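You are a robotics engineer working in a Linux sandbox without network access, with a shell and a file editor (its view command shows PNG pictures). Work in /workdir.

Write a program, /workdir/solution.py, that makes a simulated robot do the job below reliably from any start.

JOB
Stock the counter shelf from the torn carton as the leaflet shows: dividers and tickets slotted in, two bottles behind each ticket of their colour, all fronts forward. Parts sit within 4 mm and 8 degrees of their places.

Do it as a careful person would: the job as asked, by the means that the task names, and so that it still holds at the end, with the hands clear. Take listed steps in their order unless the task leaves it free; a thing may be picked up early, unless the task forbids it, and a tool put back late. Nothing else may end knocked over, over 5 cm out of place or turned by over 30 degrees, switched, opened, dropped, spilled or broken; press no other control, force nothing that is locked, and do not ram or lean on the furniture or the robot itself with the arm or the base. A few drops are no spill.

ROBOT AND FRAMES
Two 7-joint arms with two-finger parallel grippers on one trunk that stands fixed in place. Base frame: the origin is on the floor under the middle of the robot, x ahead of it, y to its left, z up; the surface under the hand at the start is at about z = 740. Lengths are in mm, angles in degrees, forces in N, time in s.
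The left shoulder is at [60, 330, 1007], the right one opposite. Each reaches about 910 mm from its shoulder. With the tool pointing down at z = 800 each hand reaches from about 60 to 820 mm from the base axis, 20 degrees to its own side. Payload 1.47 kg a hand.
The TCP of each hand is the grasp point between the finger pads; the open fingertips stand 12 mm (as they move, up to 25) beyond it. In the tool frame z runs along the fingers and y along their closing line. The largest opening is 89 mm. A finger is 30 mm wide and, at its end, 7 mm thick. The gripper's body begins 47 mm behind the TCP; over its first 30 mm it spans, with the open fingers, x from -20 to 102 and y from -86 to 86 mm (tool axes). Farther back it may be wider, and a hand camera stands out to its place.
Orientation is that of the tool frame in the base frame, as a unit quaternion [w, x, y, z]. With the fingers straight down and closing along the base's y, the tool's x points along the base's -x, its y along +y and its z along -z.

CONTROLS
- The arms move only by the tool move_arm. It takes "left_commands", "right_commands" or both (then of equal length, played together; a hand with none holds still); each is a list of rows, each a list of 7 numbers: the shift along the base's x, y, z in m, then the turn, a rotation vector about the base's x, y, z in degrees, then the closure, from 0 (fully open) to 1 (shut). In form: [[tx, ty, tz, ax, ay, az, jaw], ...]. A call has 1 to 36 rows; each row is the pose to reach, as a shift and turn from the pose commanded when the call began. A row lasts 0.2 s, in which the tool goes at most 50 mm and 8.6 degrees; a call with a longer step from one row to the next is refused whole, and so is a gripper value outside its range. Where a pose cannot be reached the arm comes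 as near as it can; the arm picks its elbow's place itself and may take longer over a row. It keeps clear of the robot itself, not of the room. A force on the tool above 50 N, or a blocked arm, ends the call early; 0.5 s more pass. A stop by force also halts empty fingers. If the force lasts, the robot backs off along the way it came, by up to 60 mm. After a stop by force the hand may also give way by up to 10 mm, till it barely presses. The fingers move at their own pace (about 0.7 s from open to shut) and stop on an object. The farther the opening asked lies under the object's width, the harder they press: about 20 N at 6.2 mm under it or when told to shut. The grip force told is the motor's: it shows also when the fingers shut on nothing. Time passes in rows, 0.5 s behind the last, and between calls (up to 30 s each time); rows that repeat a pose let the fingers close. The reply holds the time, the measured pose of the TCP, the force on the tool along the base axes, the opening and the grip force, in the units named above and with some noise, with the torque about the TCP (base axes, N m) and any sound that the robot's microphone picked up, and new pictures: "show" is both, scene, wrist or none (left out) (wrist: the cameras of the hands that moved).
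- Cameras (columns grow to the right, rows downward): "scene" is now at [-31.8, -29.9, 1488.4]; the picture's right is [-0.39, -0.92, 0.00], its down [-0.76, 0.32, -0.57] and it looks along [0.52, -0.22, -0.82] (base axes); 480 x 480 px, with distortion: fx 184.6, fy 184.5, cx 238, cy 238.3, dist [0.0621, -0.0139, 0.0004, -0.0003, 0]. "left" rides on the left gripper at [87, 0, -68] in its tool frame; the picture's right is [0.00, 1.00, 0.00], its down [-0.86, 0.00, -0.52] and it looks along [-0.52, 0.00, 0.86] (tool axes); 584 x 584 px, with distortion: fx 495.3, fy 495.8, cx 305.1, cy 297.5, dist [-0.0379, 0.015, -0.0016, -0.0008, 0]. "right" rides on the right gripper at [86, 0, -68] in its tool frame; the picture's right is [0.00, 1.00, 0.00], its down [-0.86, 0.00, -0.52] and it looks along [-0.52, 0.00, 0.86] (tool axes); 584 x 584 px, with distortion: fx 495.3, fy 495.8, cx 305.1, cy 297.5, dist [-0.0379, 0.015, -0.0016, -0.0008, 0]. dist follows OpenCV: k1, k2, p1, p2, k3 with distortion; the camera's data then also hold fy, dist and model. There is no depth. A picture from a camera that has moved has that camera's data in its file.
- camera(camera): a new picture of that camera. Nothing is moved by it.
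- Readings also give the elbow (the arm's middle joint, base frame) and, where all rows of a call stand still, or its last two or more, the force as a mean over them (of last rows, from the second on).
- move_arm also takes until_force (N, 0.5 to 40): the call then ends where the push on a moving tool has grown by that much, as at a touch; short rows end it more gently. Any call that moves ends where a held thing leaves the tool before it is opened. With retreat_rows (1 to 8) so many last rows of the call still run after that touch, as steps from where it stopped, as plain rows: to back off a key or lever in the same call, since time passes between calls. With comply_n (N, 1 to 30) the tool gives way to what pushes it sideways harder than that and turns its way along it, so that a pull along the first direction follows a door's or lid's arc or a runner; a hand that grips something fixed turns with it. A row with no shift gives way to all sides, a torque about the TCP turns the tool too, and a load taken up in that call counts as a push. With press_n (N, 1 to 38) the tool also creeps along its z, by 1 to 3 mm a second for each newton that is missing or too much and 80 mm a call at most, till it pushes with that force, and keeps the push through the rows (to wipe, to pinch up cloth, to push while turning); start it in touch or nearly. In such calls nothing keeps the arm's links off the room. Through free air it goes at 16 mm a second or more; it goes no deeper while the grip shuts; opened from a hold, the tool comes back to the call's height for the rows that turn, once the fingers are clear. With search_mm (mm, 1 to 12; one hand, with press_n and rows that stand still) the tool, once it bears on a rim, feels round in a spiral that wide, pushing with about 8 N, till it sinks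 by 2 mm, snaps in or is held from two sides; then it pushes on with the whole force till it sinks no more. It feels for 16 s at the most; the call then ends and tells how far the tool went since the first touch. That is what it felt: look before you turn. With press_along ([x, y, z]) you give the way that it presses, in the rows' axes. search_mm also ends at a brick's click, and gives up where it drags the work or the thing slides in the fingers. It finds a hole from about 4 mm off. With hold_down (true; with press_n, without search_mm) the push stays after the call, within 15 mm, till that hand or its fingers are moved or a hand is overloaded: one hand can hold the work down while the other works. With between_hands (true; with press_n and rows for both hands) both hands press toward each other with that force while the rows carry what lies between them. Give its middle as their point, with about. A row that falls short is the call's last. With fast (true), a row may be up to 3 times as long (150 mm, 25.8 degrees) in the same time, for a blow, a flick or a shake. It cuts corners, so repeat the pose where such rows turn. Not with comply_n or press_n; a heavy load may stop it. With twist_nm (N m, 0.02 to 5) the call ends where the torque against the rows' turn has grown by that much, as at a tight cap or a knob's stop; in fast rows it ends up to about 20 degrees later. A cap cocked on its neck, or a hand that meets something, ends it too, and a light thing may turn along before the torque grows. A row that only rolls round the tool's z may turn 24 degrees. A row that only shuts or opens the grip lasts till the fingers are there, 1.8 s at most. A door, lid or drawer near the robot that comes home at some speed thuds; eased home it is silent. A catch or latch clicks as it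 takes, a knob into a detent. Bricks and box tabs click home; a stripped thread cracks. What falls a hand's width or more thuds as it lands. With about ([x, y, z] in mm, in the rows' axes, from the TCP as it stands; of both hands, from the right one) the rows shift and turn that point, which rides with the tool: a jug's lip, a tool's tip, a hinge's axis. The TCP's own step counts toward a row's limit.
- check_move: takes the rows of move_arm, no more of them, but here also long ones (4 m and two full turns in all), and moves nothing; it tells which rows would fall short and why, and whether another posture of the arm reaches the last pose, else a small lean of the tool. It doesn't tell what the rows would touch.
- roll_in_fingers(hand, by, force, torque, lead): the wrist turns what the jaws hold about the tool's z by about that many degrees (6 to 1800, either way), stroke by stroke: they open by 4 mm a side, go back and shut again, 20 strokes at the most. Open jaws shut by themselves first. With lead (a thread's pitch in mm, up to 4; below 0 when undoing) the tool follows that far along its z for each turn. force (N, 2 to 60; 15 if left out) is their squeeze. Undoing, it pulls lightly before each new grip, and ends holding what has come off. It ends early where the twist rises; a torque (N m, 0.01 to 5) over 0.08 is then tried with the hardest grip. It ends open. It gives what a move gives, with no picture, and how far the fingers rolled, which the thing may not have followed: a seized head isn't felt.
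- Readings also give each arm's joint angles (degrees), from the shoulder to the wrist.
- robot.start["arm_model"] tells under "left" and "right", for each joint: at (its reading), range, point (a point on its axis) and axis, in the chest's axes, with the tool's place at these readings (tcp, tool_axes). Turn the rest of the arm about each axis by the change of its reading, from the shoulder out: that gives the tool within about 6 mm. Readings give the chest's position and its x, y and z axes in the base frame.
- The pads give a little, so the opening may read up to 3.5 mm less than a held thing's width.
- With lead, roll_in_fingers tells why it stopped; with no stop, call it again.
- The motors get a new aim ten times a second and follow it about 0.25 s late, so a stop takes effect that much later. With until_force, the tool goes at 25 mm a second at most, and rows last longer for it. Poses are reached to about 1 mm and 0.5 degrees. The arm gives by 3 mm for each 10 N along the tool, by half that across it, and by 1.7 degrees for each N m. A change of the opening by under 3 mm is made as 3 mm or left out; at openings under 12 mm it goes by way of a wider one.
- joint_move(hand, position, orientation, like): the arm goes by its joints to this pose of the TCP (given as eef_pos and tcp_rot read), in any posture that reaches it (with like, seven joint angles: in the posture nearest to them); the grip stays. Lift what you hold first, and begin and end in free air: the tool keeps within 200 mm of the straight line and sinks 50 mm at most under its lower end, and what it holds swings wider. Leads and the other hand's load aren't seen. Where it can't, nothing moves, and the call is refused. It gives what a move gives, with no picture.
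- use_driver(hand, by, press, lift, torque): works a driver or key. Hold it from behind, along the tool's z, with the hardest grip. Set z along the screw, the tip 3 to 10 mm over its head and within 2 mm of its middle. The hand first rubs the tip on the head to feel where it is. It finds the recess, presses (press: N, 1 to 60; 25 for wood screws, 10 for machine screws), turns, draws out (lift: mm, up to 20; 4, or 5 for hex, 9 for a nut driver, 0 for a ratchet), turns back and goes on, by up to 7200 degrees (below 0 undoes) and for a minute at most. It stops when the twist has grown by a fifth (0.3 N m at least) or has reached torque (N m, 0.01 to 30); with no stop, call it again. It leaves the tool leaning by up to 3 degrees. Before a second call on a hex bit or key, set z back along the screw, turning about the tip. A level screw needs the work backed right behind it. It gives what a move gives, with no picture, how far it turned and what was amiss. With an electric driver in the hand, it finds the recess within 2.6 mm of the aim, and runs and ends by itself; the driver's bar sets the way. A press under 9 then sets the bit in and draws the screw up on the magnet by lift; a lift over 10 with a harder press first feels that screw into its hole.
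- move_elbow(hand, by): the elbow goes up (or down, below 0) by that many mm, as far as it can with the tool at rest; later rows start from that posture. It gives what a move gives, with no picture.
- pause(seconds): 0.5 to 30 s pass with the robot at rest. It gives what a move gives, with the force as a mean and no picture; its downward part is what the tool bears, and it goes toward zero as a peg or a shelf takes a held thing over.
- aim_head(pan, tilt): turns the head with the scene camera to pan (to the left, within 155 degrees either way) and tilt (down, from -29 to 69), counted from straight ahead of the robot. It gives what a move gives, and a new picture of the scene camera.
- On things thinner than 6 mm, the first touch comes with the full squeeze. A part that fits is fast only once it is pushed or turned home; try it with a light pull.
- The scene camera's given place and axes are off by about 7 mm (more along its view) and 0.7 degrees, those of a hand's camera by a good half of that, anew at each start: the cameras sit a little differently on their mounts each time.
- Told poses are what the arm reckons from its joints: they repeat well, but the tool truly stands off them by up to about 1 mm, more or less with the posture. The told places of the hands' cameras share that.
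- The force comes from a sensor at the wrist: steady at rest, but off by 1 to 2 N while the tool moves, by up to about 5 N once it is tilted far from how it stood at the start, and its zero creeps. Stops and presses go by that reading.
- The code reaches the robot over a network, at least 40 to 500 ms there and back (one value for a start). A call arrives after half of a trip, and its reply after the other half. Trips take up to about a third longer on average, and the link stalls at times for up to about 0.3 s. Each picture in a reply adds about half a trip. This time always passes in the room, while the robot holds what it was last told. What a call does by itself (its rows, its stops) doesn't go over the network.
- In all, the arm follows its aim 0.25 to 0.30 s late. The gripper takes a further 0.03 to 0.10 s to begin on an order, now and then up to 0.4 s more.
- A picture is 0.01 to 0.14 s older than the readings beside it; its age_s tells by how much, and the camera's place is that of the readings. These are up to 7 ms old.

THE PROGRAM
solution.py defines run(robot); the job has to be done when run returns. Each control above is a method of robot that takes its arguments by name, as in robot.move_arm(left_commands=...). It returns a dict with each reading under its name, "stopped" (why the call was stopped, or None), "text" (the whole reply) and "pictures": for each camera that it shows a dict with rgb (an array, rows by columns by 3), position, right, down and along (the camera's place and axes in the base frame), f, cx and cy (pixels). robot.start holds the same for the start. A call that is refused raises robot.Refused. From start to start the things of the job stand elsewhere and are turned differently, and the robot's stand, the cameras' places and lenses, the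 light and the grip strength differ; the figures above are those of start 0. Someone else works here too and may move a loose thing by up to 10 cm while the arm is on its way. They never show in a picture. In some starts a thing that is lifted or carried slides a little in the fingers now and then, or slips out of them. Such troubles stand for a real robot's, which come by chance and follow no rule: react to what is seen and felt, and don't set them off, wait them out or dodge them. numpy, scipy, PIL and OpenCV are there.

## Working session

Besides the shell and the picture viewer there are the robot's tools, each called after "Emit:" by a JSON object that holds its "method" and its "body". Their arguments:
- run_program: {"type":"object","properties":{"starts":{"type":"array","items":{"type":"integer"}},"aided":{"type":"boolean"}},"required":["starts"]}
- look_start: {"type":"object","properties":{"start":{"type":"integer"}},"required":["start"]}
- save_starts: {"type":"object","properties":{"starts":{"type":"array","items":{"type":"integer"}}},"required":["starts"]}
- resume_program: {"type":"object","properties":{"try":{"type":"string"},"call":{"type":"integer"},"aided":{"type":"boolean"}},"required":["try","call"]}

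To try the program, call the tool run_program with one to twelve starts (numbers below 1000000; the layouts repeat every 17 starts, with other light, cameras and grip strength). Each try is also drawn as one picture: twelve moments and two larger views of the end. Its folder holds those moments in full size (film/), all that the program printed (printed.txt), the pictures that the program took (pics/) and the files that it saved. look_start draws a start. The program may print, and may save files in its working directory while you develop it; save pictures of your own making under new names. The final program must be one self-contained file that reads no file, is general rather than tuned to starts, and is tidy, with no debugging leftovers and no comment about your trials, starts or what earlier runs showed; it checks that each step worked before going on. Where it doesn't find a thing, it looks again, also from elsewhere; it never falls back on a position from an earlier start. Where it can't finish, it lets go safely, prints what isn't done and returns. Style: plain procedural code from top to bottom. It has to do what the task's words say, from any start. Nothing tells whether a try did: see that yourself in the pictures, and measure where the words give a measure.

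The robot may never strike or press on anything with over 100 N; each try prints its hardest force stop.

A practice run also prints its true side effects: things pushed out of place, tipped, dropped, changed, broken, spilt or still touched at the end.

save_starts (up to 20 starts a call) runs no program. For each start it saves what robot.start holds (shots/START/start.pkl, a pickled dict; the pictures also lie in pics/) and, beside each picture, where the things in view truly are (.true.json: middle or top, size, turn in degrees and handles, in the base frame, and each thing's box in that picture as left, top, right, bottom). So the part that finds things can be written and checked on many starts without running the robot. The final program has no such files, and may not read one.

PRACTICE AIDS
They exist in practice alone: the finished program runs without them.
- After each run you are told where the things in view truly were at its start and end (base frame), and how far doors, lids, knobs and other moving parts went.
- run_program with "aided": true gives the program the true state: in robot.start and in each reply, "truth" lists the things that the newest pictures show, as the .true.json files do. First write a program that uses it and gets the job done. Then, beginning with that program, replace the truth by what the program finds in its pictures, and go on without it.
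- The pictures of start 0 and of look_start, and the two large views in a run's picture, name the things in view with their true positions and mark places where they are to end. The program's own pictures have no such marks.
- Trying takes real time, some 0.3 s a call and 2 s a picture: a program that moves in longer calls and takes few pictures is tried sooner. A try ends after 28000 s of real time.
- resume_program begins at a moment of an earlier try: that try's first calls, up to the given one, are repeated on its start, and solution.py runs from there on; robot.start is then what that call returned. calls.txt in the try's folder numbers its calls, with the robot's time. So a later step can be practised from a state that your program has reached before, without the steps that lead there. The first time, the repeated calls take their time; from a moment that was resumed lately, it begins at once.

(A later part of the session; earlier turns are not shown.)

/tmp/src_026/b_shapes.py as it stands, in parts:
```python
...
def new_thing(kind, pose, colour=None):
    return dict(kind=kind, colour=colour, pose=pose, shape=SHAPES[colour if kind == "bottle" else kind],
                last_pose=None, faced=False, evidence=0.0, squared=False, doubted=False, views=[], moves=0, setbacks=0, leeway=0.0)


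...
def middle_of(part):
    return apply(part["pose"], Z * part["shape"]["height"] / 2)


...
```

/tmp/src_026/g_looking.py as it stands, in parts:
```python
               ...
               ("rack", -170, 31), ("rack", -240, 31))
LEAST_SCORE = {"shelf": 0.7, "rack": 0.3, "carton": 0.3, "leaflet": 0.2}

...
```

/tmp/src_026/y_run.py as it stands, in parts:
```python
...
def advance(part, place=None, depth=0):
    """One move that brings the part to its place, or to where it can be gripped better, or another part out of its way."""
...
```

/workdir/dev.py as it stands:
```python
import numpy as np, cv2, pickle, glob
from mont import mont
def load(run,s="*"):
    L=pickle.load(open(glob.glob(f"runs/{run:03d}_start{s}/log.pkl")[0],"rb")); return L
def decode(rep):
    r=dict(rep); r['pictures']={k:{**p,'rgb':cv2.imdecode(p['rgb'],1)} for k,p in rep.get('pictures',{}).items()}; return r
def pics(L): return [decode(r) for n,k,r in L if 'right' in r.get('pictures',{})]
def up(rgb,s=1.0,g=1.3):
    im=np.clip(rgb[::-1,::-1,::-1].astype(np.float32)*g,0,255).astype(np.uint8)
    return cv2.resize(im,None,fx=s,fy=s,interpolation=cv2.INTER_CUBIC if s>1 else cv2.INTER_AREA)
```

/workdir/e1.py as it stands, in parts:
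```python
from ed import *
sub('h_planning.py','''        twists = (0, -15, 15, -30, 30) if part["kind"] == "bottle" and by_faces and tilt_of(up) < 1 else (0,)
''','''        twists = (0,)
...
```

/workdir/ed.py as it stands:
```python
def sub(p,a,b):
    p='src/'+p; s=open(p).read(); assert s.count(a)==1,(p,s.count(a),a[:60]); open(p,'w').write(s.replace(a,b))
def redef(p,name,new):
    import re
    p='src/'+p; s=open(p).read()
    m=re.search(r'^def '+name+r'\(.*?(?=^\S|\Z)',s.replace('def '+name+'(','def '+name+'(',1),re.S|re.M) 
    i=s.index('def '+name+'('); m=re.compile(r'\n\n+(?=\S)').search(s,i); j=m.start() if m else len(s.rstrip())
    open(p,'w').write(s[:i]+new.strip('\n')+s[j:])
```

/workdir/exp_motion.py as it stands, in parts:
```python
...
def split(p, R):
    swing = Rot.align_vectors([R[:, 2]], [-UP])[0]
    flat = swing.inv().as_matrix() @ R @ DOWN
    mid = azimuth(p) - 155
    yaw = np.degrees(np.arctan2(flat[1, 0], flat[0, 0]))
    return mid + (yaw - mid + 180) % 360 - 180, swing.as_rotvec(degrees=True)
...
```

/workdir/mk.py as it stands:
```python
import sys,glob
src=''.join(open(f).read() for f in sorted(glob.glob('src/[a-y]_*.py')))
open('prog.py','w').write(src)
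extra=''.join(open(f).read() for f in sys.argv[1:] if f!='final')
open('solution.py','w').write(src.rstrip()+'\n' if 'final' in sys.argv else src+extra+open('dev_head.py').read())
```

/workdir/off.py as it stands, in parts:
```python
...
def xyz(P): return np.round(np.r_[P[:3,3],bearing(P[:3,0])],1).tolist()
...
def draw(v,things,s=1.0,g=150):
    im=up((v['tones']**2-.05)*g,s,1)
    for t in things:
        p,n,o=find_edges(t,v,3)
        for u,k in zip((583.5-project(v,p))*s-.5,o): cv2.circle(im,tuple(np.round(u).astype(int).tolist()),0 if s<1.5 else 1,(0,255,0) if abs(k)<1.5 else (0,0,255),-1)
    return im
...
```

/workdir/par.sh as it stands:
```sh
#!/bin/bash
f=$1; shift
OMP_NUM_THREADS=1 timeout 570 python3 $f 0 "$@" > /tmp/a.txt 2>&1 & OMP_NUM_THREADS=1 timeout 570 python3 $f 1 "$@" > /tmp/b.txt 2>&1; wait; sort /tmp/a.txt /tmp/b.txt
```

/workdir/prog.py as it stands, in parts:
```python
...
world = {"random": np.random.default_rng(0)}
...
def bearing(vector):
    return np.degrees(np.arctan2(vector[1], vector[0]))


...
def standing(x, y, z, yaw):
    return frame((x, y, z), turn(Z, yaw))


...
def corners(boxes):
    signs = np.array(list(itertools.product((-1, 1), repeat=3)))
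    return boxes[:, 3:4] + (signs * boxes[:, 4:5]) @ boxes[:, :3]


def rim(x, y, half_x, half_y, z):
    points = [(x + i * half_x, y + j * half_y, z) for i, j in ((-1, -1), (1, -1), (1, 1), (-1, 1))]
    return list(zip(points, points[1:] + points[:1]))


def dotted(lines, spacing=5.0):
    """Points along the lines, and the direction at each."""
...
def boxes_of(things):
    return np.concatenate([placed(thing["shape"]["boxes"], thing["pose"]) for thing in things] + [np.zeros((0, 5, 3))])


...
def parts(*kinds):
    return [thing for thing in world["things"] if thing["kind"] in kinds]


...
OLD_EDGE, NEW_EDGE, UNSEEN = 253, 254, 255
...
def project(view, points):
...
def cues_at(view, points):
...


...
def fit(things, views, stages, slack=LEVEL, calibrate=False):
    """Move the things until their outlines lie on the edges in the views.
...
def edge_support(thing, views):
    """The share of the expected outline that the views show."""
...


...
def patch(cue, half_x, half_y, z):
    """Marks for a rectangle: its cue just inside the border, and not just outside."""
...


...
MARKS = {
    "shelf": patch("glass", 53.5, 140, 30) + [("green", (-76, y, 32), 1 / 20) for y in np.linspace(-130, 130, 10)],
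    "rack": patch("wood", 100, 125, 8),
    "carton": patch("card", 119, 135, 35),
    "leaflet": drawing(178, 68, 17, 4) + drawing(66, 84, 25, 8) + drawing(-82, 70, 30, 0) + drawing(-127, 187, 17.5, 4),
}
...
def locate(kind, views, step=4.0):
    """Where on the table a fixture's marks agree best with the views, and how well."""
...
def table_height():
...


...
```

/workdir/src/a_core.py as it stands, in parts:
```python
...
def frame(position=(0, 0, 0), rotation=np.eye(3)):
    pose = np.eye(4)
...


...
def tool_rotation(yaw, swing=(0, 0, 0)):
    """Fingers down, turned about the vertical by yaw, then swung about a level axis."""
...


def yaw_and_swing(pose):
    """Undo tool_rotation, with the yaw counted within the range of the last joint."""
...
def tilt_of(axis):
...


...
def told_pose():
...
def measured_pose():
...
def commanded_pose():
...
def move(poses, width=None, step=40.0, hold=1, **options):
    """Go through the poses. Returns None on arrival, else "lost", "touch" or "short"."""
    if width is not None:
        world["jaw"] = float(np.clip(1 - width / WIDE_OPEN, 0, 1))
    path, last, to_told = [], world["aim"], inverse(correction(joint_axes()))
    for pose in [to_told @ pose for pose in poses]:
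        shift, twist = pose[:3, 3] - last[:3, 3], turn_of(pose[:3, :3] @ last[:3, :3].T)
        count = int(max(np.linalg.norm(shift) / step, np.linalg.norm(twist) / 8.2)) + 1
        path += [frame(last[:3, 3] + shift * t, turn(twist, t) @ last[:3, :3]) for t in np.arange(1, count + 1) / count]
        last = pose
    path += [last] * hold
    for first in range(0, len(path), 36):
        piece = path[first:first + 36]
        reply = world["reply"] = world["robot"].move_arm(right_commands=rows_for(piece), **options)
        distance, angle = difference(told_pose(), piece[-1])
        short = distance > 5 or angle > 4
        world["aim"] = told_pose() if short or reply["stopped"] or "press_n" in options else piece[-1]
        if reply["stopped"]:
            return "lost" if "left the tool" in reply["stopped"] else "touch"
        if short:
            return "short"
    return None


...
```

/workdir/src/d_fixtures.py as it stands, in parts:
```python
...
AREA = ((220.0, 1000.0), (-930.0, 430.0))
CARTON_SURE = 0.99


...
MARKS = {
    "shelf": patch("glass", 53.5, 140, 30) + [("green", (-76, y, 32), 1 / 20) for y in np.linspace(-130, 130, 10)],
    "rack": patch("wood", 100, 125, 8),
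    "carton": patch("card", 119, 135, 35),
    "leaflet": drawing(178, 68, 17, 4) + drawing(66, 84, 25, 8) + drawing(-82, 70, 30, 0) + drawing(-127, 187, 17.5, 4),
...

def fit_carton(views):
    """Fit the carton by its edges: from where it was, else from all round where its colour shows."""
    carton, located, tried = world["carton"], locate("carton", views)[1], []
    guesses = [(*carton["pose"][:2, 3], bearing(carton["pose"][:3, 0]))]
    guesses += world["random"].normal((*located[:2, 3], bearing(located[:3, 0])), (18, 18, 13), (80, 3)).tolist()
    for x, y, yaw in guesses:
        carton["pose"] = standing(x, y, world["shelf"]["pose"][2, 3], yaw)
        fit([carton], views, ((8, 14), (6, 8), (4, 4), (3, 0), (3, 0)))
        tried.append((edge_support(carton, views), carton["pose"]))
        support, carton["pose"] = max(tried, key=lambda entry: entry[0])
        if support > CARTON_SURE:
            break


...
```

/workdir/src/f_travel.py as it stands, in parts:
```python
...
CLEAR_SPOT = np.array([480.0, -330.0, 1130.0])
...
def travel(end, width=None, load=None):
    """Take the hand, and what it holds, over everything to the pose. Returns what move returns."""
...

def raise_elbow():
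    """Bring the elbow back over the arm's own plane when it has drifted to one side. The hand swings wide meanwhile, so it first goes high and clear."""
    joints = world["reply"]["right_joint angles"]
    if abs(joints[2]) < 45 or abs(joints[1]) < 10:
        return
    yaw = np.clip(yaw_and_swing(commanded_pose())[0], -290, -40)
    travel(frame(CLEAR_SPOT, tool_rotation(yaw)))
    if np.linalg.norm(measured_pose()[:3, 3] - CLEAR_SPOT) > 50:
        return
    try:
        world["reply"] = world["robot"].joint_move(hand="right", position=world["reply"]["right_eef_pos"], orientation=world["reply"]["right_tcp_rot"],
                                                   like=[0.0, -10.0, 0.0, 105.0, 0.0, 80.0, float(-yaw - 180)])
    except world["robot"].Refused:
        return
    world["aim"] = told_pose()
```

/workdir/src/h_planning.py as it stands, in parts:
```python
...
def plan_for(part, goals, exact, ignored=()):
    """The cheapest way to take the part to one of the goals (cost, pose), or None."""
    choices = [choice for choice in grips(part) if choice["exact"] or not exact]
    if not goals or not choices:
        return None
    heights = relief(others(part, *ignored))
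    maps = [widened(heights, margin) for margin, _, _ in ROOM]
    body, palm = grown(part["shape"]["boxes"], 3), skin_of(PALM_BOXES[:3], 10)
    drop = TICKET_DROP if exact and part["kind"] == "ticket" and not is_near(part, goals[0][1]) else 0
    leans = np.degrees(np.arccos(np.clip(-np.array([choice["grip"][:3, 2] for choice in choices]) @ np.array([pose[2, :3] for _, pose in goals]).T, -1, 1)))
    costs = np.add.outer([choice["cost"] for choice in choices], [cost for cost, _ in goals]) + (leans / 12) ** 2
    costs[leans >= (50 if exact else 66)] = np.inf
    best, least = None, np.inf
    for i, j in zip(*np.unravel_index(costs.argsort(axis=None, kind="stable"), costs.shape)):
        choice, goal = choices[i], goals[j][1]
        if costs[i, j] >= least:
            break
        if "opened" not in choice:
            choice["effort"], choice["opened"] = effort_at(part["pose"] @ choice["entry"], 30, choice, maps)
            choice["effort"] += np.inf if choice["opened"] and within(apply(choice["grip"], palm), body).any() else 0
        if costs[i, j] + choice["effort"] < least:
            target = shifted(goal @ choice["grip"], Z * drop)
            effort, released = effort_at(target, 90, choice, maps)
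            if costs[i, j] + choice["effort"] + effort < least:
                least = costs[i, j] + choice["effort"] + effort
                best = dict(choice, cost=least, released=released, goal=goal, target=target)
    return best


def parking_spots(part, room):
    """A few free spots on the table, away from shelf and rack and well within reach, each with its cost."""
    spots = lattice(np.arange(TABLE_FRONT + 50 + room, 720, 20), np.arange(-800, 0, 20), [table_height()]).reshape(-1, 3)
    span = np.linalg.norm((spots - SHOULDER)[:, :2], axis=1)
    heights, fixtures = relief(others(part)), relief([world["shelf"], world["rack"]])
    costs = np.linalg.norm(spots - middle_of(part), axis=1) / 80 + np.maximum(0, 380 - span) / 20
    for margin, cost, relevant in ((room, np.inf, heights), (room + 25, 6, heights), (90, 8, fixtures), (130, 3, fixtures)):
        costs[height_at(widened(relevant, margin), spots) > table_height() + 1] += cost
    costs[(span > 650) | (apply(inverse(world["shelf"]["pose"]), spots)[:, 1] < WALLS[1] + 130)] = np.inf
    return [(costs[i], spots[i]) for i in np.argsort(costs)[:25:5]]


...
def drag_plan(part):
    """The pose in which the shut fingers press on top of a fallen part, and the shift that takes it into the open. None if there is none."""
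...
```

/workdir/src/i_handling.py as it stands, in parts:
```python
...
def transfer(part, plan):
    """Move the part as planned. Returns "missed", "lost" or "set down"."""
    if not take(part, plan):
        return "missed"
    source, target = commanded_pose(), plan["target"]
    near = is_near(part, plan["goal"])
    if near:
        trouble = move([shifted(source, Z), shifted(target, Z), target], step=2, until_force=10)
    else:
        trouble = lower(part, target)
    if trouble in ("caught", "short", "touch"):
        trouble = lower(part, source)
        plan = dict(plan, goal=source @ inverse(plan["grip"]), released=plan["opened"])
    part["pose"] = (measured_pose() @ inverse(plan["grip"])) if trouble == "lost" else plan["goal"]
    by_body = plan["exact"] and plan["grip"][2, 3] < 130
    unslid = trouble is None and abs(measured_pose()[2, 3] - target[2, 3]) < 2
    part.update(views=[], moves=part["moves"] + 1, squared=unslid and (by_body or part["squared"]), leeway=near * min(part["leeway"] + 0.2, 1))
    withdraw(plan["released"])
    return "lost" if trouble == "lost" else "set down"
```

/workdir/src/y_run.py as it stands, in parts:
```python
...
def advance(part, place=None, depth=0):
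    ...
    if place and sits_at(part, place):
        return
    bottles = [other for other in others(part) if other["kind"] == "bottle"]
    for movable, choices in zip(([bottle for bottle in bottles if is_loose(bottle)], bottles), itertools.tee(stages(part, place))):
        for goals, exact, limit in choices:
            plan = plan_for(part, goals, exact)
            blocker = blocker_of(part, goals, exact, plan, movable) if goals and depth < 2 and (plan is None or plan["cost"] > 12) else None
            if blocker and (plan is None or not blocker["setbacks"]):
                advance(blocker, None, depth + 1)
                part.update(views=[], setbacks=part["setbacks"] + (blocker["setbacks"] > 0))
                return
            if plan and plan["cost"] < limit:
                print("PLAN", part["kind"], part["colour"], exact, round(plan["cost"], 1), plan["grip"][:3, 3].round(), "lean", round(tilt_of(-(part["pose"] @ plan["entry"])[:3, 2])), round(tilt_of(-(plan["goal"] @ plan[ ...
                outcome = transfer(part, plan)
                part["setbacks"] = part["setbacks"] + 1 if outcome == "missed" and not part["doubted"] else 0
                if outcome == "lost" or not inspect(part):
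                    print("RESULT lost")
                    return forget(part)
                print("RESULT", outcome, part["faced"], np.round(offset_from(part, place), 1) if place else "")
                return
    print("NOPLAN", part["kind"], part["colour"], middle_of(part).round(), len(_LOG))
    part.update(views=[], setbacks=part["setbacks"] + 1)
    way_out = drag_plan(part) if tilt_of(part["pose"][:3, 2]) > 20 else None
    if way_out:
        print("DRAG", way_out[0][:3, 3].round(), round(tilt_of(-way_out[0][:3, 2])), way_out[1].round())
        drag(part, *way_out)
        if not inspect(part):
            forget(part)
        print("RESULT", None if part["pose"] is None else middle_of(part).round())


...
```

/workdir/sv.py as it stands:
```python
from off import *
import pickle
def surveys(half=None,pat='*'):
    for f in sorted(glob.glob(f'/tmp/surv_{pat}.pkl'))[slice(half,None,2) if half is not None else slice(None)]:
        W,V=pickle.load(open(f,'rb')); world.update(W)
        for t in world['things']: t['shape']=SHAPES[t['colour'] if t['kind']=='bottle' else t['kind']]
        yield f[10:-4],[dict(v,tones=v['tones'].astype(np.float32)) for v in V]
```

View /workdir/v/a.png

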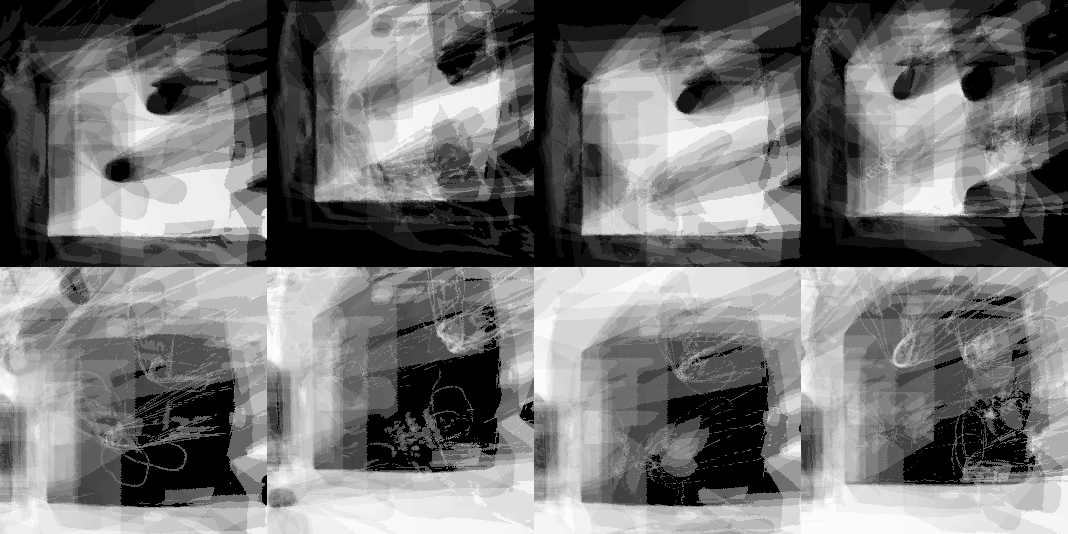

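```bash
cd /workdir && cat > t54.py <<'EOF'
from sv import *
import sys
TR={'25:112':(648.7,-625.7),'25:117':(599.4,-573.8),'25:118':(599.4,-626.1),'25:119':(650.5,-625.5),'25:121':(649.2,-624.1),'26:110':(652,-571.7),'26:122':(600.1,-576.1),'26:123':(601.4,-525.2),'26:124':(600.8,-574.9),'26:125':(608,-582.5),'26:126':(648.4,-494),'27:13':(629.7,-521),'27:2':(649.1,-623.4),'27:7':(647.5,-497.7)}
def pt(cue,hx,hy,z,a,b,w,sp=30):
    i,o=(dotted(rim(0,0,hx+m,hy+m,z),sp)[0] for m in (a,b)); return [(cue,p,1/len(i)) for p in i]+[(cue,p,-w/len(o)) for p in o]
VAR=[patch('card',115.5,130.5,2),pt('card',115.5,130.5,2,-7,7,1),pt('card',115.5,130.5,2,-7,7,.7),pt('card',115.5,130.5,2,-10,10,1,15)]
for n,V in surveys(int(sys.argv[1])):
    o=[]
    for m in VAR:
        MARKS['carton']=m
        for v in (V[:15],V):
            s,p=locate('carton',v); o.append(f"{np.linalg.norm(p[:2,3]-TR[n]):3.0f}/{bearing(p[:3,0]):3.0f}/{s:.2f}")
    print(n,' '.join(o),flush=True)
EOF
./par.sh t54.py
```

```text
25:112  53/-60/0.41  47/ -2/0.39  41/  0/0.19  45/  2/0.18  45/  2/0.34  45/  2/0.32  14/  2/0.25  14/  2/0.22
25:117  15/  2/0.42  15/  2/0.38   6/  0/0.22   6/  0/0.19   6/  0/0.35   6/  0/0.32   9/ -2/0.28   9/ -2/0.25
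25:118  12/ -4/0.43  12/ -6/0.39   8/ -2/0.25   8/ -2/0.21   8/ -2/0.37   8/ -2/0.33   8/ -2/0.30   8/  0/0.26
25:119  13/  4/0.41  13/  4/0.39   9/ -3/0.23   9/ -3/0.20  46/  4/0.34  16/  4/0.32  10/  0/0.29  10/  0/0.27
25:121  37/ 60/0.39  39/  2/0.36  42/  0/0.20  42/  0/0.18  42/  0/0.32  46/  0/0.30  15/  2/0.25  12/  2/0.23
26:110  74/ -7/0.38  15/ -6/0.34   7/ -2/0.21 924/  0/0.20   7/ -2/0.32   7/ -2/0.29   6/ -3/0.25   6/ -3/0.23
26:122  10/ -2/0.44  10/ -2/0.40   4/  0/0.27   4/  0/0.24   4/  0/0.38   4/  0/0.34   7/ -2/0.31   7/  0/0.28
26:123  14/  2/0.48  14/  2/0.45   8/  0/0.24   8/  0/0.23   8/  0/0.39   8/  0/0.36  11/  2/0.31  11/  2/0.28
26:124   4/ -3/0.39  10/ -2/0.36   8/ -2/0.21   8/ -2/0.19   8/ -2/0.34   4/  0/0.31   8/ -2/0.25   8/ -2/0.24
26:125  41/ -2/0.41  25/ -3/0.37  41/  0/0.23  41/  0/0.21  41/  3/0.33  41/  0/0.30  41/  2/0.28  41/  2/0.24
26:126   9/  2/0.46   9/  2/0.44   0/ -2/0.30   0/ -2/0.26   4/ -2/0.40   4/  0/0.37   0/  0/0.35   0/  0/0.32
27:13  43/-54/0.37  43/-54/0.33  79/  0/0.20   5/ -2/0.18  46/-56/0.29  46/-56/0.26   5/  0/0.25   5/  0/0.23
27:2  38/ 60/0.39  15/ -2/0.36  13/  0/0.21 463/  0/0.20  13/  0/0.33  43/  3/0.30  13/  2/0.26  13/  2/0.24
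27:7   4/ -4/0.46   8/  2/0.44   1/ -2/0.29   1/ -2/0.26   4/ -2/0.40   1/ -2/0.37   1/  0/0.35   1/  0/0.31
```

```bash
cd /workdir && python3 - <<'EOF'
s=open('t54.py').read()
import re
s=re.sub(r'VAR=.*',"""B=pt('card',115.5,130.5,2,-10,10,1,15)
def half(m): return [(c,p,w/2) for c,p,w in m]
VAR=[half(B+pt('card',119,135,65,-12,14,1,15)),half(B+pt('card',119,135,75,-12,14,1,15)),[(c,p,w) for c,p,w in B if w>0 or p[0]<120],[(c,p+Z*70*(p[0]>100),w) for c,p,w in B]]""",s)
open('t54.py','w').write(s)
EOF
./par.sh t54.py
```

```text
25:112   8/ -2/0.39   8/ -2/0.37   4/  0/0.41   4/  0/0.40  14/ -2/0.43  14/  2/0.38  14/  2/0.44  14/  2/0.41
25:117   5/  2/0.40   1/ -2/0.37   1/ -2/0.42   1/  2/0.40   8/  0/0.44   8/  0/0.40   9/ -2/0.44   9/ -2/0.40
25:118   4/ -2/0.41   8/ -2/0.37   1/  0/0.43   1/  2/0.40   8/  0/0.42   8/  0/0.38   9/  2/0.43  12/  2/0.38
25:119   7/  2/0.37   7/  2/0.35   2/  0/0.39   2/  0/0.36   9/  0/0.41  10/  0/0.37  10/  2/0.42  10/  2/0.36
25:121   3/  2/0.35   3/  2/0.32   6/  0/0.37   6/  0/0.35  15/  2/0.42  10/  0/0.36  12/ -2/0.44  12/ -2/0.39
26:110   2/  0/0.29   2/  0/0.27   4/  0/0.33   4/  0/0.31   6/  0/0.41   6/  0/0.37  10/  2/0.40  10/  2/0.38
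26:122   7/  2/0.42   7/  2/0.39   2/  0/0.45   2/  0/0.43   7/  0/0.47   7/  0/0.42   7/  2/0.47  10/  2/0.44
26:123   5/ -2/0.44   5/ -2/0.42   2/ -2/0.46   3/  2/0.44   9/  0/0.52   9/  0/0.48  11/  2/0.51  11/  2/0.48
26:124   4/ -2/0.41   4/ -2/0.38   1/ -2/0.43   1/ -2/0.41   8/ -2/0.39   8/ -2/0.35  10/  2/0.38  10/  2/0.36
26:125   4/  0/0.34   0/  0/0.32   0/  0/0.36   4/  0/0.35  40/ -2/0.40  28/  0/0.36  17/ -2/0.37  17/ -2/0.35
26:126   4/  0/0.40   0/  0/0.38   0/  0/0.44   0/  0/0.42   0/  0/0.46   4/  0/0.43   9/  2/0.46   9/  2/0.42
27:13   3/ -2/0.30   3/ -2/0.28   2/  0/0.32   3/  0/0.30   6/  0/0.35   6/ -2/0.31  11/  2/0.37  11/  2/0.34
27:2   4/  2/0.36   4/  2/0.33   6/  0/0.38   6/  0/0.36  13/  2/0.43  13/  2/0.38  13/  2/0.44  13/  2/0.39
27:7   1/  0/0.40   1/  0/0.38   1/  0/0.44   1/  0/0.42   4/  0/0.46   4/  0/0.43  10/  2/0.46  10/  2/0.42
```

```bash
cd /workdir && python3 - <<'EOF'
from ed import *
redef('d_fixtures.py','patch','''def patch(cue, half_x, half_y, z, inner, outer):
    """Marks for a rectangle: the weight of its cue just inside the border, and that just outside."""
    inside, outside = (dotted(rim(0, 0, half_x + margin, half_y + margin, z), 30)[0] for margin in (-12, 14))
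    return [(cue, point, inner / len(inside)) for point in inside] + [(cue, point, outer / len(outside)) for point in outside]
''')
sub('d_fixtures.py','patch("glass", 53.5, 140, 30)','patch("glass", 53.5, 140, 30, 1, -0.7)')
sub('d_fixtures.py','patch("wood", 100, 125, 8)','patch("wood", 100, 125, 8, 1, -0.7)')
sub('d_fixtures.py','patch("card", 119, 135, 35)','patch("card", 115, 130, 2, 0.5, -0.5) + patch("card", 119, 135, 75, 0.5, -0.5)')
sub('d_fixtures.py','\nCARTON_SURE = 0.99','')
redef('d_fixtures.py','fit_carton','''def fit_carton(views):
    """Fit the carton by its edges, from where it was and from round where its colour shows."""
    carton, tried = world["carton"], []
    located = locate("carton", views)[1]
    for pose in [carton["pose"]] + [located @ standing(x, y, 0, yaw) for x, y, yaw in itertools.product((0, -8, 8), (0, -8, 8), (0, -3, 3))]:
        carton["pose"] = standing(*pose[:2, 3], world["shelf"]["pose"][2, 3], bearing(pose[:3, 0]))
        fit([carton], views, ((6, 8), (4, 4), (3, 0), (3, 0)))
        tried.append((edge_support(carton, views), carton["pose"]))
    carton["pose"] = max(tried, key=lambda entry: entry[0])[1]
''')
sub('g_looking.py','"carton": 0.3','"carton": 0.2')
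EOF
python3 mk.py; cat > t53.py <<'EOF'
from sv import *
import sys
for a,V in surveys(int(sys.argv[1])):
    c=world['carton']; old=xyz(c['pose'])
    for b in parts('bottle'): b['pose']=None
    sc,c['pose']=locate('carton',V[:15]); loc=xyz(c['pose']); t=time.time(); fit_carton(V)
    print(a,'old',old,'loc',round(sc,2),loc,'new',xyz(c['pose']),edge_support(c,V).round(2),round(time.time()-t),flush=True)
EOF
./par.sh t53.py | sed 's/, 7[34][0-9]\.[0-9]//g'
```

```text
25:112 old [648.7, -625.7, -0.1] loc 0.42 [648.0, -626.0, -1.5] new [648.7, -625.7, -0.1] 0.82 6
25:117 old [599.4, -573.8, -0.0] loc 0.43 [600.0, -574.0, -1.5] new [599.4, -573.8, -0.0] 0.84 7
25:118 old [599.4, -626.1, -0.1] loc 0.44 [600.0, -626.0, 1.5] new [599.5, -626.1, -0.1] 0.79 7
25:119 old [650.6, -625.6, -0.1] loc 0.41 [652.0, -626.0, 3.0] new [650.6, -625.6, -0.0] 0.83 6
25:121 old [649.1, -624.1, 0.1] loc 0.36 [648.0, -618.0, 1.5] new [649.2, -624.1, 0.0] 0.76 6
26:110 old [703.8, -571.6, -0.6] loc 0.33 [652.0, -570.0, 3.0] new [652.1, -571.7, 0.4] 0.73 7
26:122 old [600.3, -576.2, 0.2] loc 0.47 [604.0, -578.0, 0.0] new [600.1, -576.1, -0.1] 0.83 7
26:123 old [601.4, -525.3, 0.1] loc 0.47 [600.0, -526.0, -1.5] new [601.4, -525.3, 0.0] 0.86 7
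26:124 old [600.8, -574.9, -0.0] loc 0.44 [600.0, -574.0, -1.5] new [600.8, -574.9, -0.0] 0.84 7
26:125 old [608.0, -582.5, -0.2] loc 0.37 [608.0, -578.0, 3.0] new [608.0, -582.5, -0.2] 0.75 7
26:126 old [648.4, -494.0, 0.3] loc 0.44 [648.0, -490.0, 3.0] new [648.4, -494.0, 0.3] 0.85 6
27:13 old [640.6, -526.1, 5.8] loc 0.32 [632.0, -518.0, 1.5] new [629.7, -521.0, 0.1] 0.8 7
27:2 old [649.1, -623.4, -0.1] loc 0.37 [648.0, -618.0, 1.5] new [649.1, -623.3, -0.1] 0.78 6
27:7 old [647.6, -497.6, 0.1] loc 0.43 [648.0, -494.0, 1.5] new [647.6, -497.6, 0.1] 0.86 7
```

```bash
cd /workdir && python3 - <<'EOF'
from sv import *
ims=[]
for a,V in surveys():
    lf=world['leaflet']; C=corners(boxes_of([lf]))[0]
    v=max(V[:15],key=lambda v:np.sum(cues_at(v,C[[0,1,2,3]]*0.8+0.2*C.mean(0))!=UNSEEN)); im=draw(v,[],0.35)
    u=((583.5-project(v,C[[0,1,3,2]]))*.35).astype(np.int32); cv2.polylines(im,[u],True,(0,0,255)); ims.append(im)
cv2.imwrite('v/a.png',np.vstack([np.hstack(ims[k:k+7]) for k in (0,7)]))
EOF
./par.sh sim.py rest 64 | sed 's/\. / /g; s/\.\]/]/g; s/  */ /g; s/\[ /[/g' | cut -c1-130
```

```text
 0 d rack [630 0] at [-104 -395 42] tilt 30 OK d12/50e d50/40 7
 1 d rack [580 50] at [114 -331 34] tilt 29 OK d11/50e d50/40 6
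 2 t rack [630 0] at [-94 85 14] tilt 22 OK t38/45e 1
 3 t rack [630 -0] at [-114 77 8] tilt 10 OK t47/40e t50/40 t25/65 9
 4 d rack [630 0] at [-26 185 2] tilt 0 OK d50/40e d50/40 23
 5 d rack [630 0] at [69 -101 45] tilt 48 OK d52/55e d50/40 7
 6 t rack [580 50] at [-80 -191 63] tilt 38 OK t59/50 3
 7 t rack [640 150] at [97 61 10] tilt 0 FAIL noplan14 b0/0 36
 8 d rack [630 0] at [126 -222 2] tilt 0 FAIL noplan15 DRAG65 DRAG25 DRAG25 DRAG25 DRAG25 DRAG25 DRAG25 DRAG25 DRAG25 DRAG25 DRAG2
 9 d rack [580 50] at [-98 -46 36] tilt 38 OK d60/45 2
 10 t rack [630 -0] at [-124 94 7] tilt 10 OK t25/55e 1
 11 t rack [590 50] at [-30 -47 22] tilt 0 OK t55/35e t40/50 7
 12 d rack [640 -0] at [113 -303 107] tilt 53 OK noplan1 d51/15 6
 13 d rack [630 0] at [84 83 19] tilt 18 FAIL noplan14 DRAG215 DRAG165 DRAG25 DRAG25 DRAG25 DRAG25 DRAG25 DRAG25 DRAG25 DRAG25 DRA
 14 t rack [590 50] at [-74 16 21] tilt 22 OK t17/60e t35/55 t35/55 26
 15 t rack [640 150] at [71 -206 23] tilt 49 FAIL noplan14 b0/0 136
 16 d rack [590 -0] at [-52 -362 45] tilt 13 OK d36/50e d55/35 5
 17 d rack [630 0] at [-138 -74 13] tilt 10 OK d41/55e d50/40 4
 18 t rack [630 0] at [40 -246 98] tilt 30 OK t63/45e 2
 19 t rack [640 -0] at [106 -250 137] tilt 0 OK t45/45e b5/5 b0/0 7
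 20 d rack [630 0] at [-42 -345 43] tilt 9 OK d41/40e d50/40 3
 21 d rack [590 50] at [4 20 22] tilt 0 OK d50/40e d50/40 14
 22 t rack [630 -0] at [-126 -365 20] tilt 32 OK t26/60e t40/50 11
 23 t rack [630 50] at [15 -340 55] tilt 54 FAIL noplan14 DRAG25 DRAG25 DRAG25 DRAG25 DRAG25 DRAG25 DRAG25 DRAG25 DRAG25 DRAG25 DR
 24 d rack [630 150] at [-60 -64 52] tilt 0 OK d45/45e d50/40 d30/30 b0/0 d45/45 6
 25 d rack [590 -0] at [-190 -286 65] tilt 65 OK d31/10 d50/40 5
 26 t rack [630 0] at [-115 -378 22] tilt 48 OK t15/30e t65/25 t40/50 11
 27 t rack [630 50] at [-90 -345 61] tilt 41 OK b0/0 t33/25e t45/45 b0/0 28
 28 d rack [640 -0] at [93 55 18] tilt 12 OK d38/40e d50/40 23
 29 d rack [640 150] at [-28 -98 51] tilt 40 OK d29/30e d50/40 d30/30 b0/0 d45/45 7
 30 t rack [590 50] at [-53 -363 87] tilt 41 OK t49/30 t45/45 t45/45 16
 31 t rack [590 -0] at [-168 -3 2] tilt 0 OK t45/45e 1
 32 d rack [630 0] at [-7 -186 78] tilt 31 OK d31/30e d50/40 3
 33 d rack [630 0] at [-8 143 21] tilt 17 OK d40/40e d50/40 20
 34 t rack [630 50] at [89 -270 2] tilt 0 FAIL noplan14 b0/0 46
 35 t rack [590 50] at [-43 160 2] tilt 0 OK t40/50e t25/65 7
 36 d rack [630 150] at [-63 134 42] tilt 43 OK noplan1 d30/30 d48/15 b0/0 d45/45 10
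 37 d rack [590 50] at [22 -377 91] tilt 65 OK d37/45 d50/40 23
 38 t rack [590 100] at [-110 27 8] tilt 11 OK t32/50e 1
 39 t rack [640 150] at [-17 -336 32] tilt 0 FAIL noplan14 DRAG25 b0/0 DRAG25 DRAG25 DRAG25 DRAG25 DRAG25 DRAG25 DRAG25 DRAG25 DRA
 40 d rack [590 -0] at [32 164 7] tilt 5 OK d48/40e d55/35 14
 41 d rack [640 -0] at [56 -342 96] tilt 56 OK d45/30 d50/40 31
 42 t rack [590 50] at [-50 112 20] tilt 23 OK t60/40e 0
 43 t rack [590 -0] at [-176 -408 2] tilt 0 OK t65/25e b0/0 6
 44 d rack [630 0] at [-107 -168 63] tilt 53 OK d39/10 1
 45 d rack [640 150] at [-21 53 51] tilt 22 OK d51/60e d65/25 b0/0 d45/45 6
 46 t rack [590 -0] at [-165 -251 2] tilt 0 OK t15/15e t40/50e t50/40 t40/50 28
 47 t rack [590 50] at [51 -132 24] tilt 41 OK t24/55e t40/50 9
 48 d rack [590 50] at [1 -101 53] tilt 42 OK d14/35e d50/40 12
 49 d rack [630 50] at [-0 -177 84] tilt 41 OK d15/35e b0/0 d30/60e d50/40 34
 50 t rack [630 -0] at [77 -80 22] tilt 0 OK t45/45e t40/50 9
 52 d rack [640 150] at [-6 -98 52] tilt 9 OK d9/0e d35/55e d65/25 b0/0 d45/45 24
 54 t rack [590 50] at [-24 -371 90] tilt 0 OK t40/50e t45/45 t25/65 10
 56 d rack [630 150] at [-185 188 2] tilt 0 OK d50/40e d65/25 5
 58 t rack [590 -0] at [92 -269 2] tilt 0 OK t5/5e t40/50e t50/40 t40/50 b0/0 28
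```

View /workdir/v/a.png

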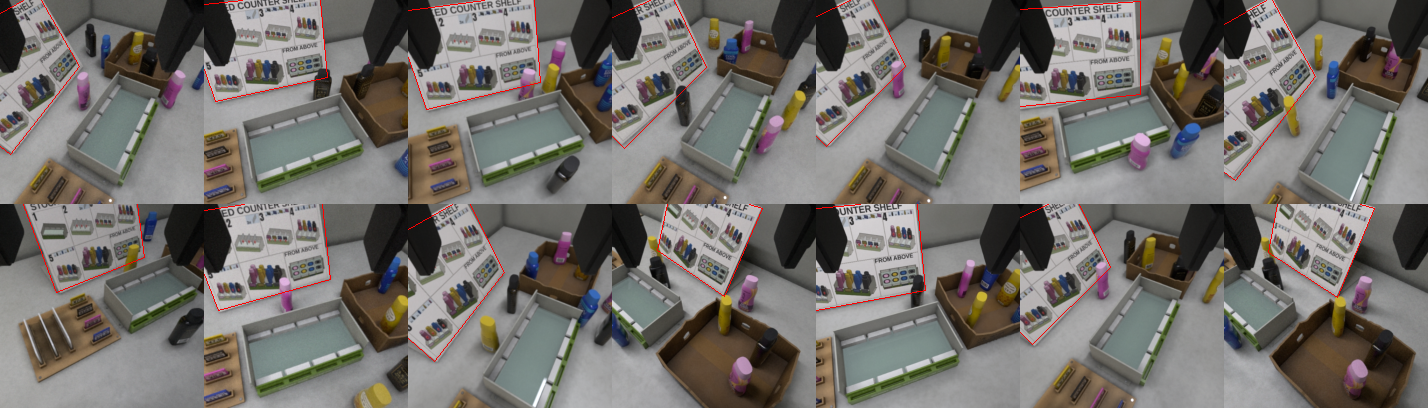

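```bash
cd /workdir && cat mkres.py; grep -n "^48[0-9]\|^ *48[0-9]" runs/027_start7/calls.txt | cut -c1-100 | head -12; cat > solution.py <<'EOF'
import numpy as np
from scipy.spatial.transform import Rotation
def run(robot):
    def show(r): print(r['right_eef_pos'],r['right_tcp_rot'],r['right_joint angles'],r['right_elbow'],r['time_s'],[l for l in r['text'].split('\n') if not l.startswith(('left','right_','chest','head','time'))])
    show(robot.start)
    for pos,yaw in ((robot.start['right_eef_pos'],None),([480,-330,1130],-90),([480,-330,1130],-180)):
        q=robot.start['right_tcp_rot'] if yaw is None else np.roll((Rotation.from_euler('z',yaw,degrees=True)*Rotation.from_matrix(np.diag([-1.,1,-1]))).as_quat(),1).tolist()
        try: show(robot.joint_move(hand='right',position=pos,orientation=q,like=[0.,-10,0,105,0,80,float(-(yaw or -90)-180)]))
        except robot.Refused as e: print('REFUSED',e)
EOF
```

```text
"""python3 mkres.py run start call [extra code] -> solution.py that goes on from the believed state at that call"""
import numpy as np,sys,base64,pickle,os
from dev import load
run,s,i=map(int,sys.argv[1:4]); L=load(run,s); T,m,c=L[i][2]['state']
T=[(k,col,None if p is None else p.tolist(),bool(f)) for k,col,p,f in T]
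open('v/res.py','w').write(f'''
def run(robot):
    world.update(robot=robot, reply=robot.start, jaw=0.0, mount=np.array({m.tolist()}), arm={L[0][2]['arm_model']['right']}, zeros=np.array({L[i][2].get('zeros',np.zeros(7)).tolist()}), casts=[], mishap=None)
    world["aim"] = told_pose()
    world["things"] = [dict(new_thing(k, None if p is None else np.array(p), col), faced=f, evidence=1.1 * f, squared=f) for k, col, p, f in {T}]
    for t in world["things"][:4]: world[t["kind"]] = t
    world["places"] = shelf_places()
    for q in parts(*KINDS): q["leeway"] = 1.0 * any(suits(q, p) and q["pose"] is not None and offset_from(q, p)[0] < 4 for p in world["places"])
    {sys.argv[4] if len(sys.argv)>4 else ''}
    finish()
''')
os.system('python3 mk.py v/res.py '+' '.join(sys.argv[5:]))
480:480 1443.2 s move_arm
481:481 1446.8 s move_arm
482:482 1452.3 s move_arm
483:483 1452.5 s camera
484:484 1455.1 s move_arm
485:485 1456.9 s move_arm
486:486 1457.1 s camera
487:487 1459.1 s move_arm
488:488 1461.1 s move_arm
489:489 1461.3 s camera
```

Emit:
{"method": "resume_program", "body": {"try": "027_start7", "call": 485, "aided": true}}

```text
start 7: the program ran to its end; ended at 1469 s after 3 calls; force stops 0; side effects: none; picture: runs/028_start7/film.png
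truly, at the start (base frame, mm): shelf divider middle [635.0, 250.0, 777.0], turned -90.0 degrees; shelf divider middle [635.0, 208.0, 777.0], turned -90.0 degrees; shelf divider middle [635.0, 166.0, 777.0], turned -90.0 degrees; shelf ticket middle [610.0, 78.0, 769.0], turned -90.0 degrees; travel shampoo middle [847.0, -424.0, 807.0], turned -81.0 degrees; travel shampoo middle [620.0, -545.0, 812.0], turned -117.0 degrees; shelf ticket middle [710.0, 78.0, 769.0], turned -90.0 degrees; travel shampoo middle [730.0, -420.0, 812.0], turned 50.0 degrees; travel shampoo middle [802.0, -24.0, 807.0], turned -90.0 degrees; shelf ticket middle [560.0, 78.0, 769.0], turned -90.0 degrees; travel shampoo middle [426.0, -205.0, 807.0], turned 99.0 degrees; travel shampoo middle [508.0, -219.0, 807.0], turned -116.0 degrees; shelf ticket middle [660.0, 78.0, 769.0], turned -90.0 degrees; travel shampoo middle [714.0, -551.0, 812.0], turned 175.0 degrees; travel shampoo middle [728.0, -137.0, 807.0], turned 155.0 degrees
truly, at the end (base frame, mm): shelf divider middle [614.0, -220.0, 799.0], turned 90.0 degrees; shelf divider middle [615.0, -150.0, 799.0], turned -90.0 degrees; shelf divider middle [615.0, -80.0, 799.0], turned -90.0 degrees; shelf ticket middle [502.0, -38.0, 742.0], turned -99.0 degrees; travel shampoo middle [847.0, -424.0, 807.0], turned -81.0 degrees; travel shampoo middle [620.0, -545.0, 812.0], turned -117.0 degrees; shelf ticket middle [710.0, 78.0, 769.0], turned -90.0 degrees; travel shampoo middle [730.0, -420.0, 812.0], turned 50.0 degrees; travel shampoo middle [802.0, -24.0, 807.0], turned -90.0 degrees; shelf ticket middle [560.0, 78.0, 769.0], turned -90.0 degrees; travel shampoo middle [426.0, -205.0, 807.0], turned 99.0 degrees; travel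 shampoo middle [508.0, -219.0, 807.0], turned -116.0 degrees; shelf ticket middle [660.0, 78.0, 769.0], turned -90.0 degrees; travel shampoo middle [714.0, -551.0, 812.0], turned 175.0 degrees; travel shampoo middle [728.0, -137.0, 807.0], turned 155.0 degrees; torn carton middle [650.0, -494.0, 782.0], turned -90.0 degrees
[488.4, -188.3, 1034.7] [0.027, 0.799, -0.599, 0.052] [-155.1, -25.8, 175.4, 71.6, 175.4, -82.0, -84.9] [220.2, -260.0, 1248.0] 1456.9 ['right hand out of reach, approached as far as the arm can: row 5 (row 5: joint 3, 5 at its end (1 is at the shoulder); short by 6.0 mm and 4.0 degrees)', "right joints allow a turn about the tool's z of: [260.0, -90.0]"]
[488.0, -187.8, 1034.6] [0.027, 0.798, -0.6, 0.052] [-98.2, -86.2, 52.2, 105.8, 69.3, 119.1, 41.1] [142.0, -48.9, 1059.1] 1462.8 []
[480.6, -329.9, 1130.1] [-0.001, 0.706, 0.708, -0.001] [1.2, -9.8, -1.1, 100.6, -0.2, 89.4, -90.0] [61.9, -331.0, 1305.1] 1466.3 []
[480.2, -330.1, 1130.2] [-0.001, 1.0, -0.002, -0.001] [-0.8, -10.0, 0.6, 100.8, 0.2, 89.2, 0.0] [61.0, -329.1, 1305.1] 1469.0 []
```

```bash
cd /workdir && python3 - <<'EOF'
from ed import *
redef('f_travel.py','raise_elbow','''def straighten_arm():
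    """Bring back an elbow that has drifted to one side, or a wrist that has flipped. The hand swings wide meanwhile, so it first goes high."""
    for _ in range(3):
        joints = world["reply"]["right_joint angles"]
        if (abs(joints[2]) < 45 or abs(joints[1]) < 10) and joints[5] > 0:
            return
        yaw = float(np.clip(yaw_and_swing(commanded_pose())[0], -290, -40))
        travel(frame(CLEAR_SPOT, tool_rotation(yaw)))
        if measured_pose()[2, 3] < table_height() + 260:
            return
        x, y, z, w = Rotation.from_matrix(tool_rotation(yaw)).as_quat().tolist()
        try:
            world["reply"] = world["robot"].joint_move(hand="right", position=CLEAR_SPOT.tolist(), orientation=[w, x, y, z],
                                                       like=[0.0, -10.0, 0.0, 105.0, 0.0, 80.0, -yaw - 180])
        except world["robot"].Refused:
            return
        world["aim"] = told_pose()
''')
sub('g_looking.py','raise_elbow()','straighten_arm()')
sub('a_core.py','''            return "lost" if "left the tool" in reply["stopped"] else "touch"''','''            return "lost" if "left the tool" in reply["stopped"] else "short" if "blocked" in reply["stopped"] else "touch"''')
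sub('b_shapes.py','views=[], moves=0, setbacks=0, leeway=0.0)','views=[], moves=0, setbacks=0, leeway=0.0, shunned=[])')
sub('h_planning.py','''    costs[(span > 650)''','''    for spot in part["shunned"]:
        costs[np.linalg.norm((spots - spot)[:, :2], axis=1) < 100] += 20
    costs[(span > 650)''')
sub('h_planning.py','''"""A few free spots on the table, away from shelf and rack and well within reach, each with its cost."""''','''"""A few free spots on the table, each with its cost: well within reach, away from shelf and rack and from where the part was in the way."""''')
sub('h_planning.py','''    costs[leans >= (50 if exact else 66)] = np.inf
''','''    costs[leans >= (50 if exact else 66)] = np.inf
    costs += world["random"].uniform(0, 10 * min(part["setbacks"], 2), len(goals))
''')
sub('h_planning.py','''"""The cheapest way to take the part to one of the goals (cost, pose), or None."""''','''"""The cheapest way to take the part to one of the goals (cost, pose), or None. After setbacks, chance has a say among the goals."""''')
sub('y_run.py','''                advance(blocker, None, depth + 1)
''','''                blocker["shunned"].append(middle_of(blocker))
                advance(blocker, None, depth + 1)
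''')
sub('y_run.py','''    way_out = drag_plan(part) if tilt_of(part["pose"][:3, 2]) > 20 else None''','''    way_out = drag_plan(part) if tilt_of(part["pose"][:3, 2]) > 20 and part["setbacks"] > 1 else None''')
sub('y_run.py','''if outcome == "missed" and not part["doubted"] else 0''','''if outcome in ("missed", "put back") and not part["doubted"] else 0''')
sub('i_handling.py','''Returns "missed", "lost" or "set down"."""''','''Returns "missed", "lost", "put back" or "set down"."""''')
sub('i_handling.py','''    if trouble in ("caught", "short", "touch"):
        trouble''','''    put_back = trouble in ("caught", "short", "touch")
    if put_back:
        trouble''')
sub('i_handling.py','''    return "lost" if trouble == "lost" else "set down"''','''    return "lost" if trouble == "lost" else "put back" if put_back else "set down"''')
EOF
grep -h -o "stopped in row [0-9]* (right hand): [^;']*" runs/02[3-7]*/printed.txt | sed 's/row [0-9]*//; s/[0-9.]\+/N/g' | sort | uniq -c
```

```text
    425 stopped in  (right hand): TOUCH
     14 stopped in  (right hand): it sank and bears again, or is held from two sides
      4 stopped in  (right hand): the arm was blocked (forearm on something outside)
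     17 stopped in  (right hand): the held thing left the tool
```

```bash
cd /workdir && python3 mk.py && wc -l src/*.py solution.py && ls runs | tail -20
```

```text
   225 src/a_core.py
   169 src/b_shapes.py
   217 src/c_pictures.py
    67 src/d_fixtures.py
   360 src/e_parts.py
   111 src/f_travel.py
   140 src/g_looking.py
   233 src/h_planning.py
    93 src/i_handling.py
   176 src/y_run.py
  1821 solution.py
  3612 total
024_start114
024_start115
024_start116
024_start120
025_start110
025_start112
025_start117
025_start118
025_start119
025_start121
026_start110
026_start122
026_start123
026_start124
026_start125
026_start126
027_start13
027_start2
027_start7
028_start7
```

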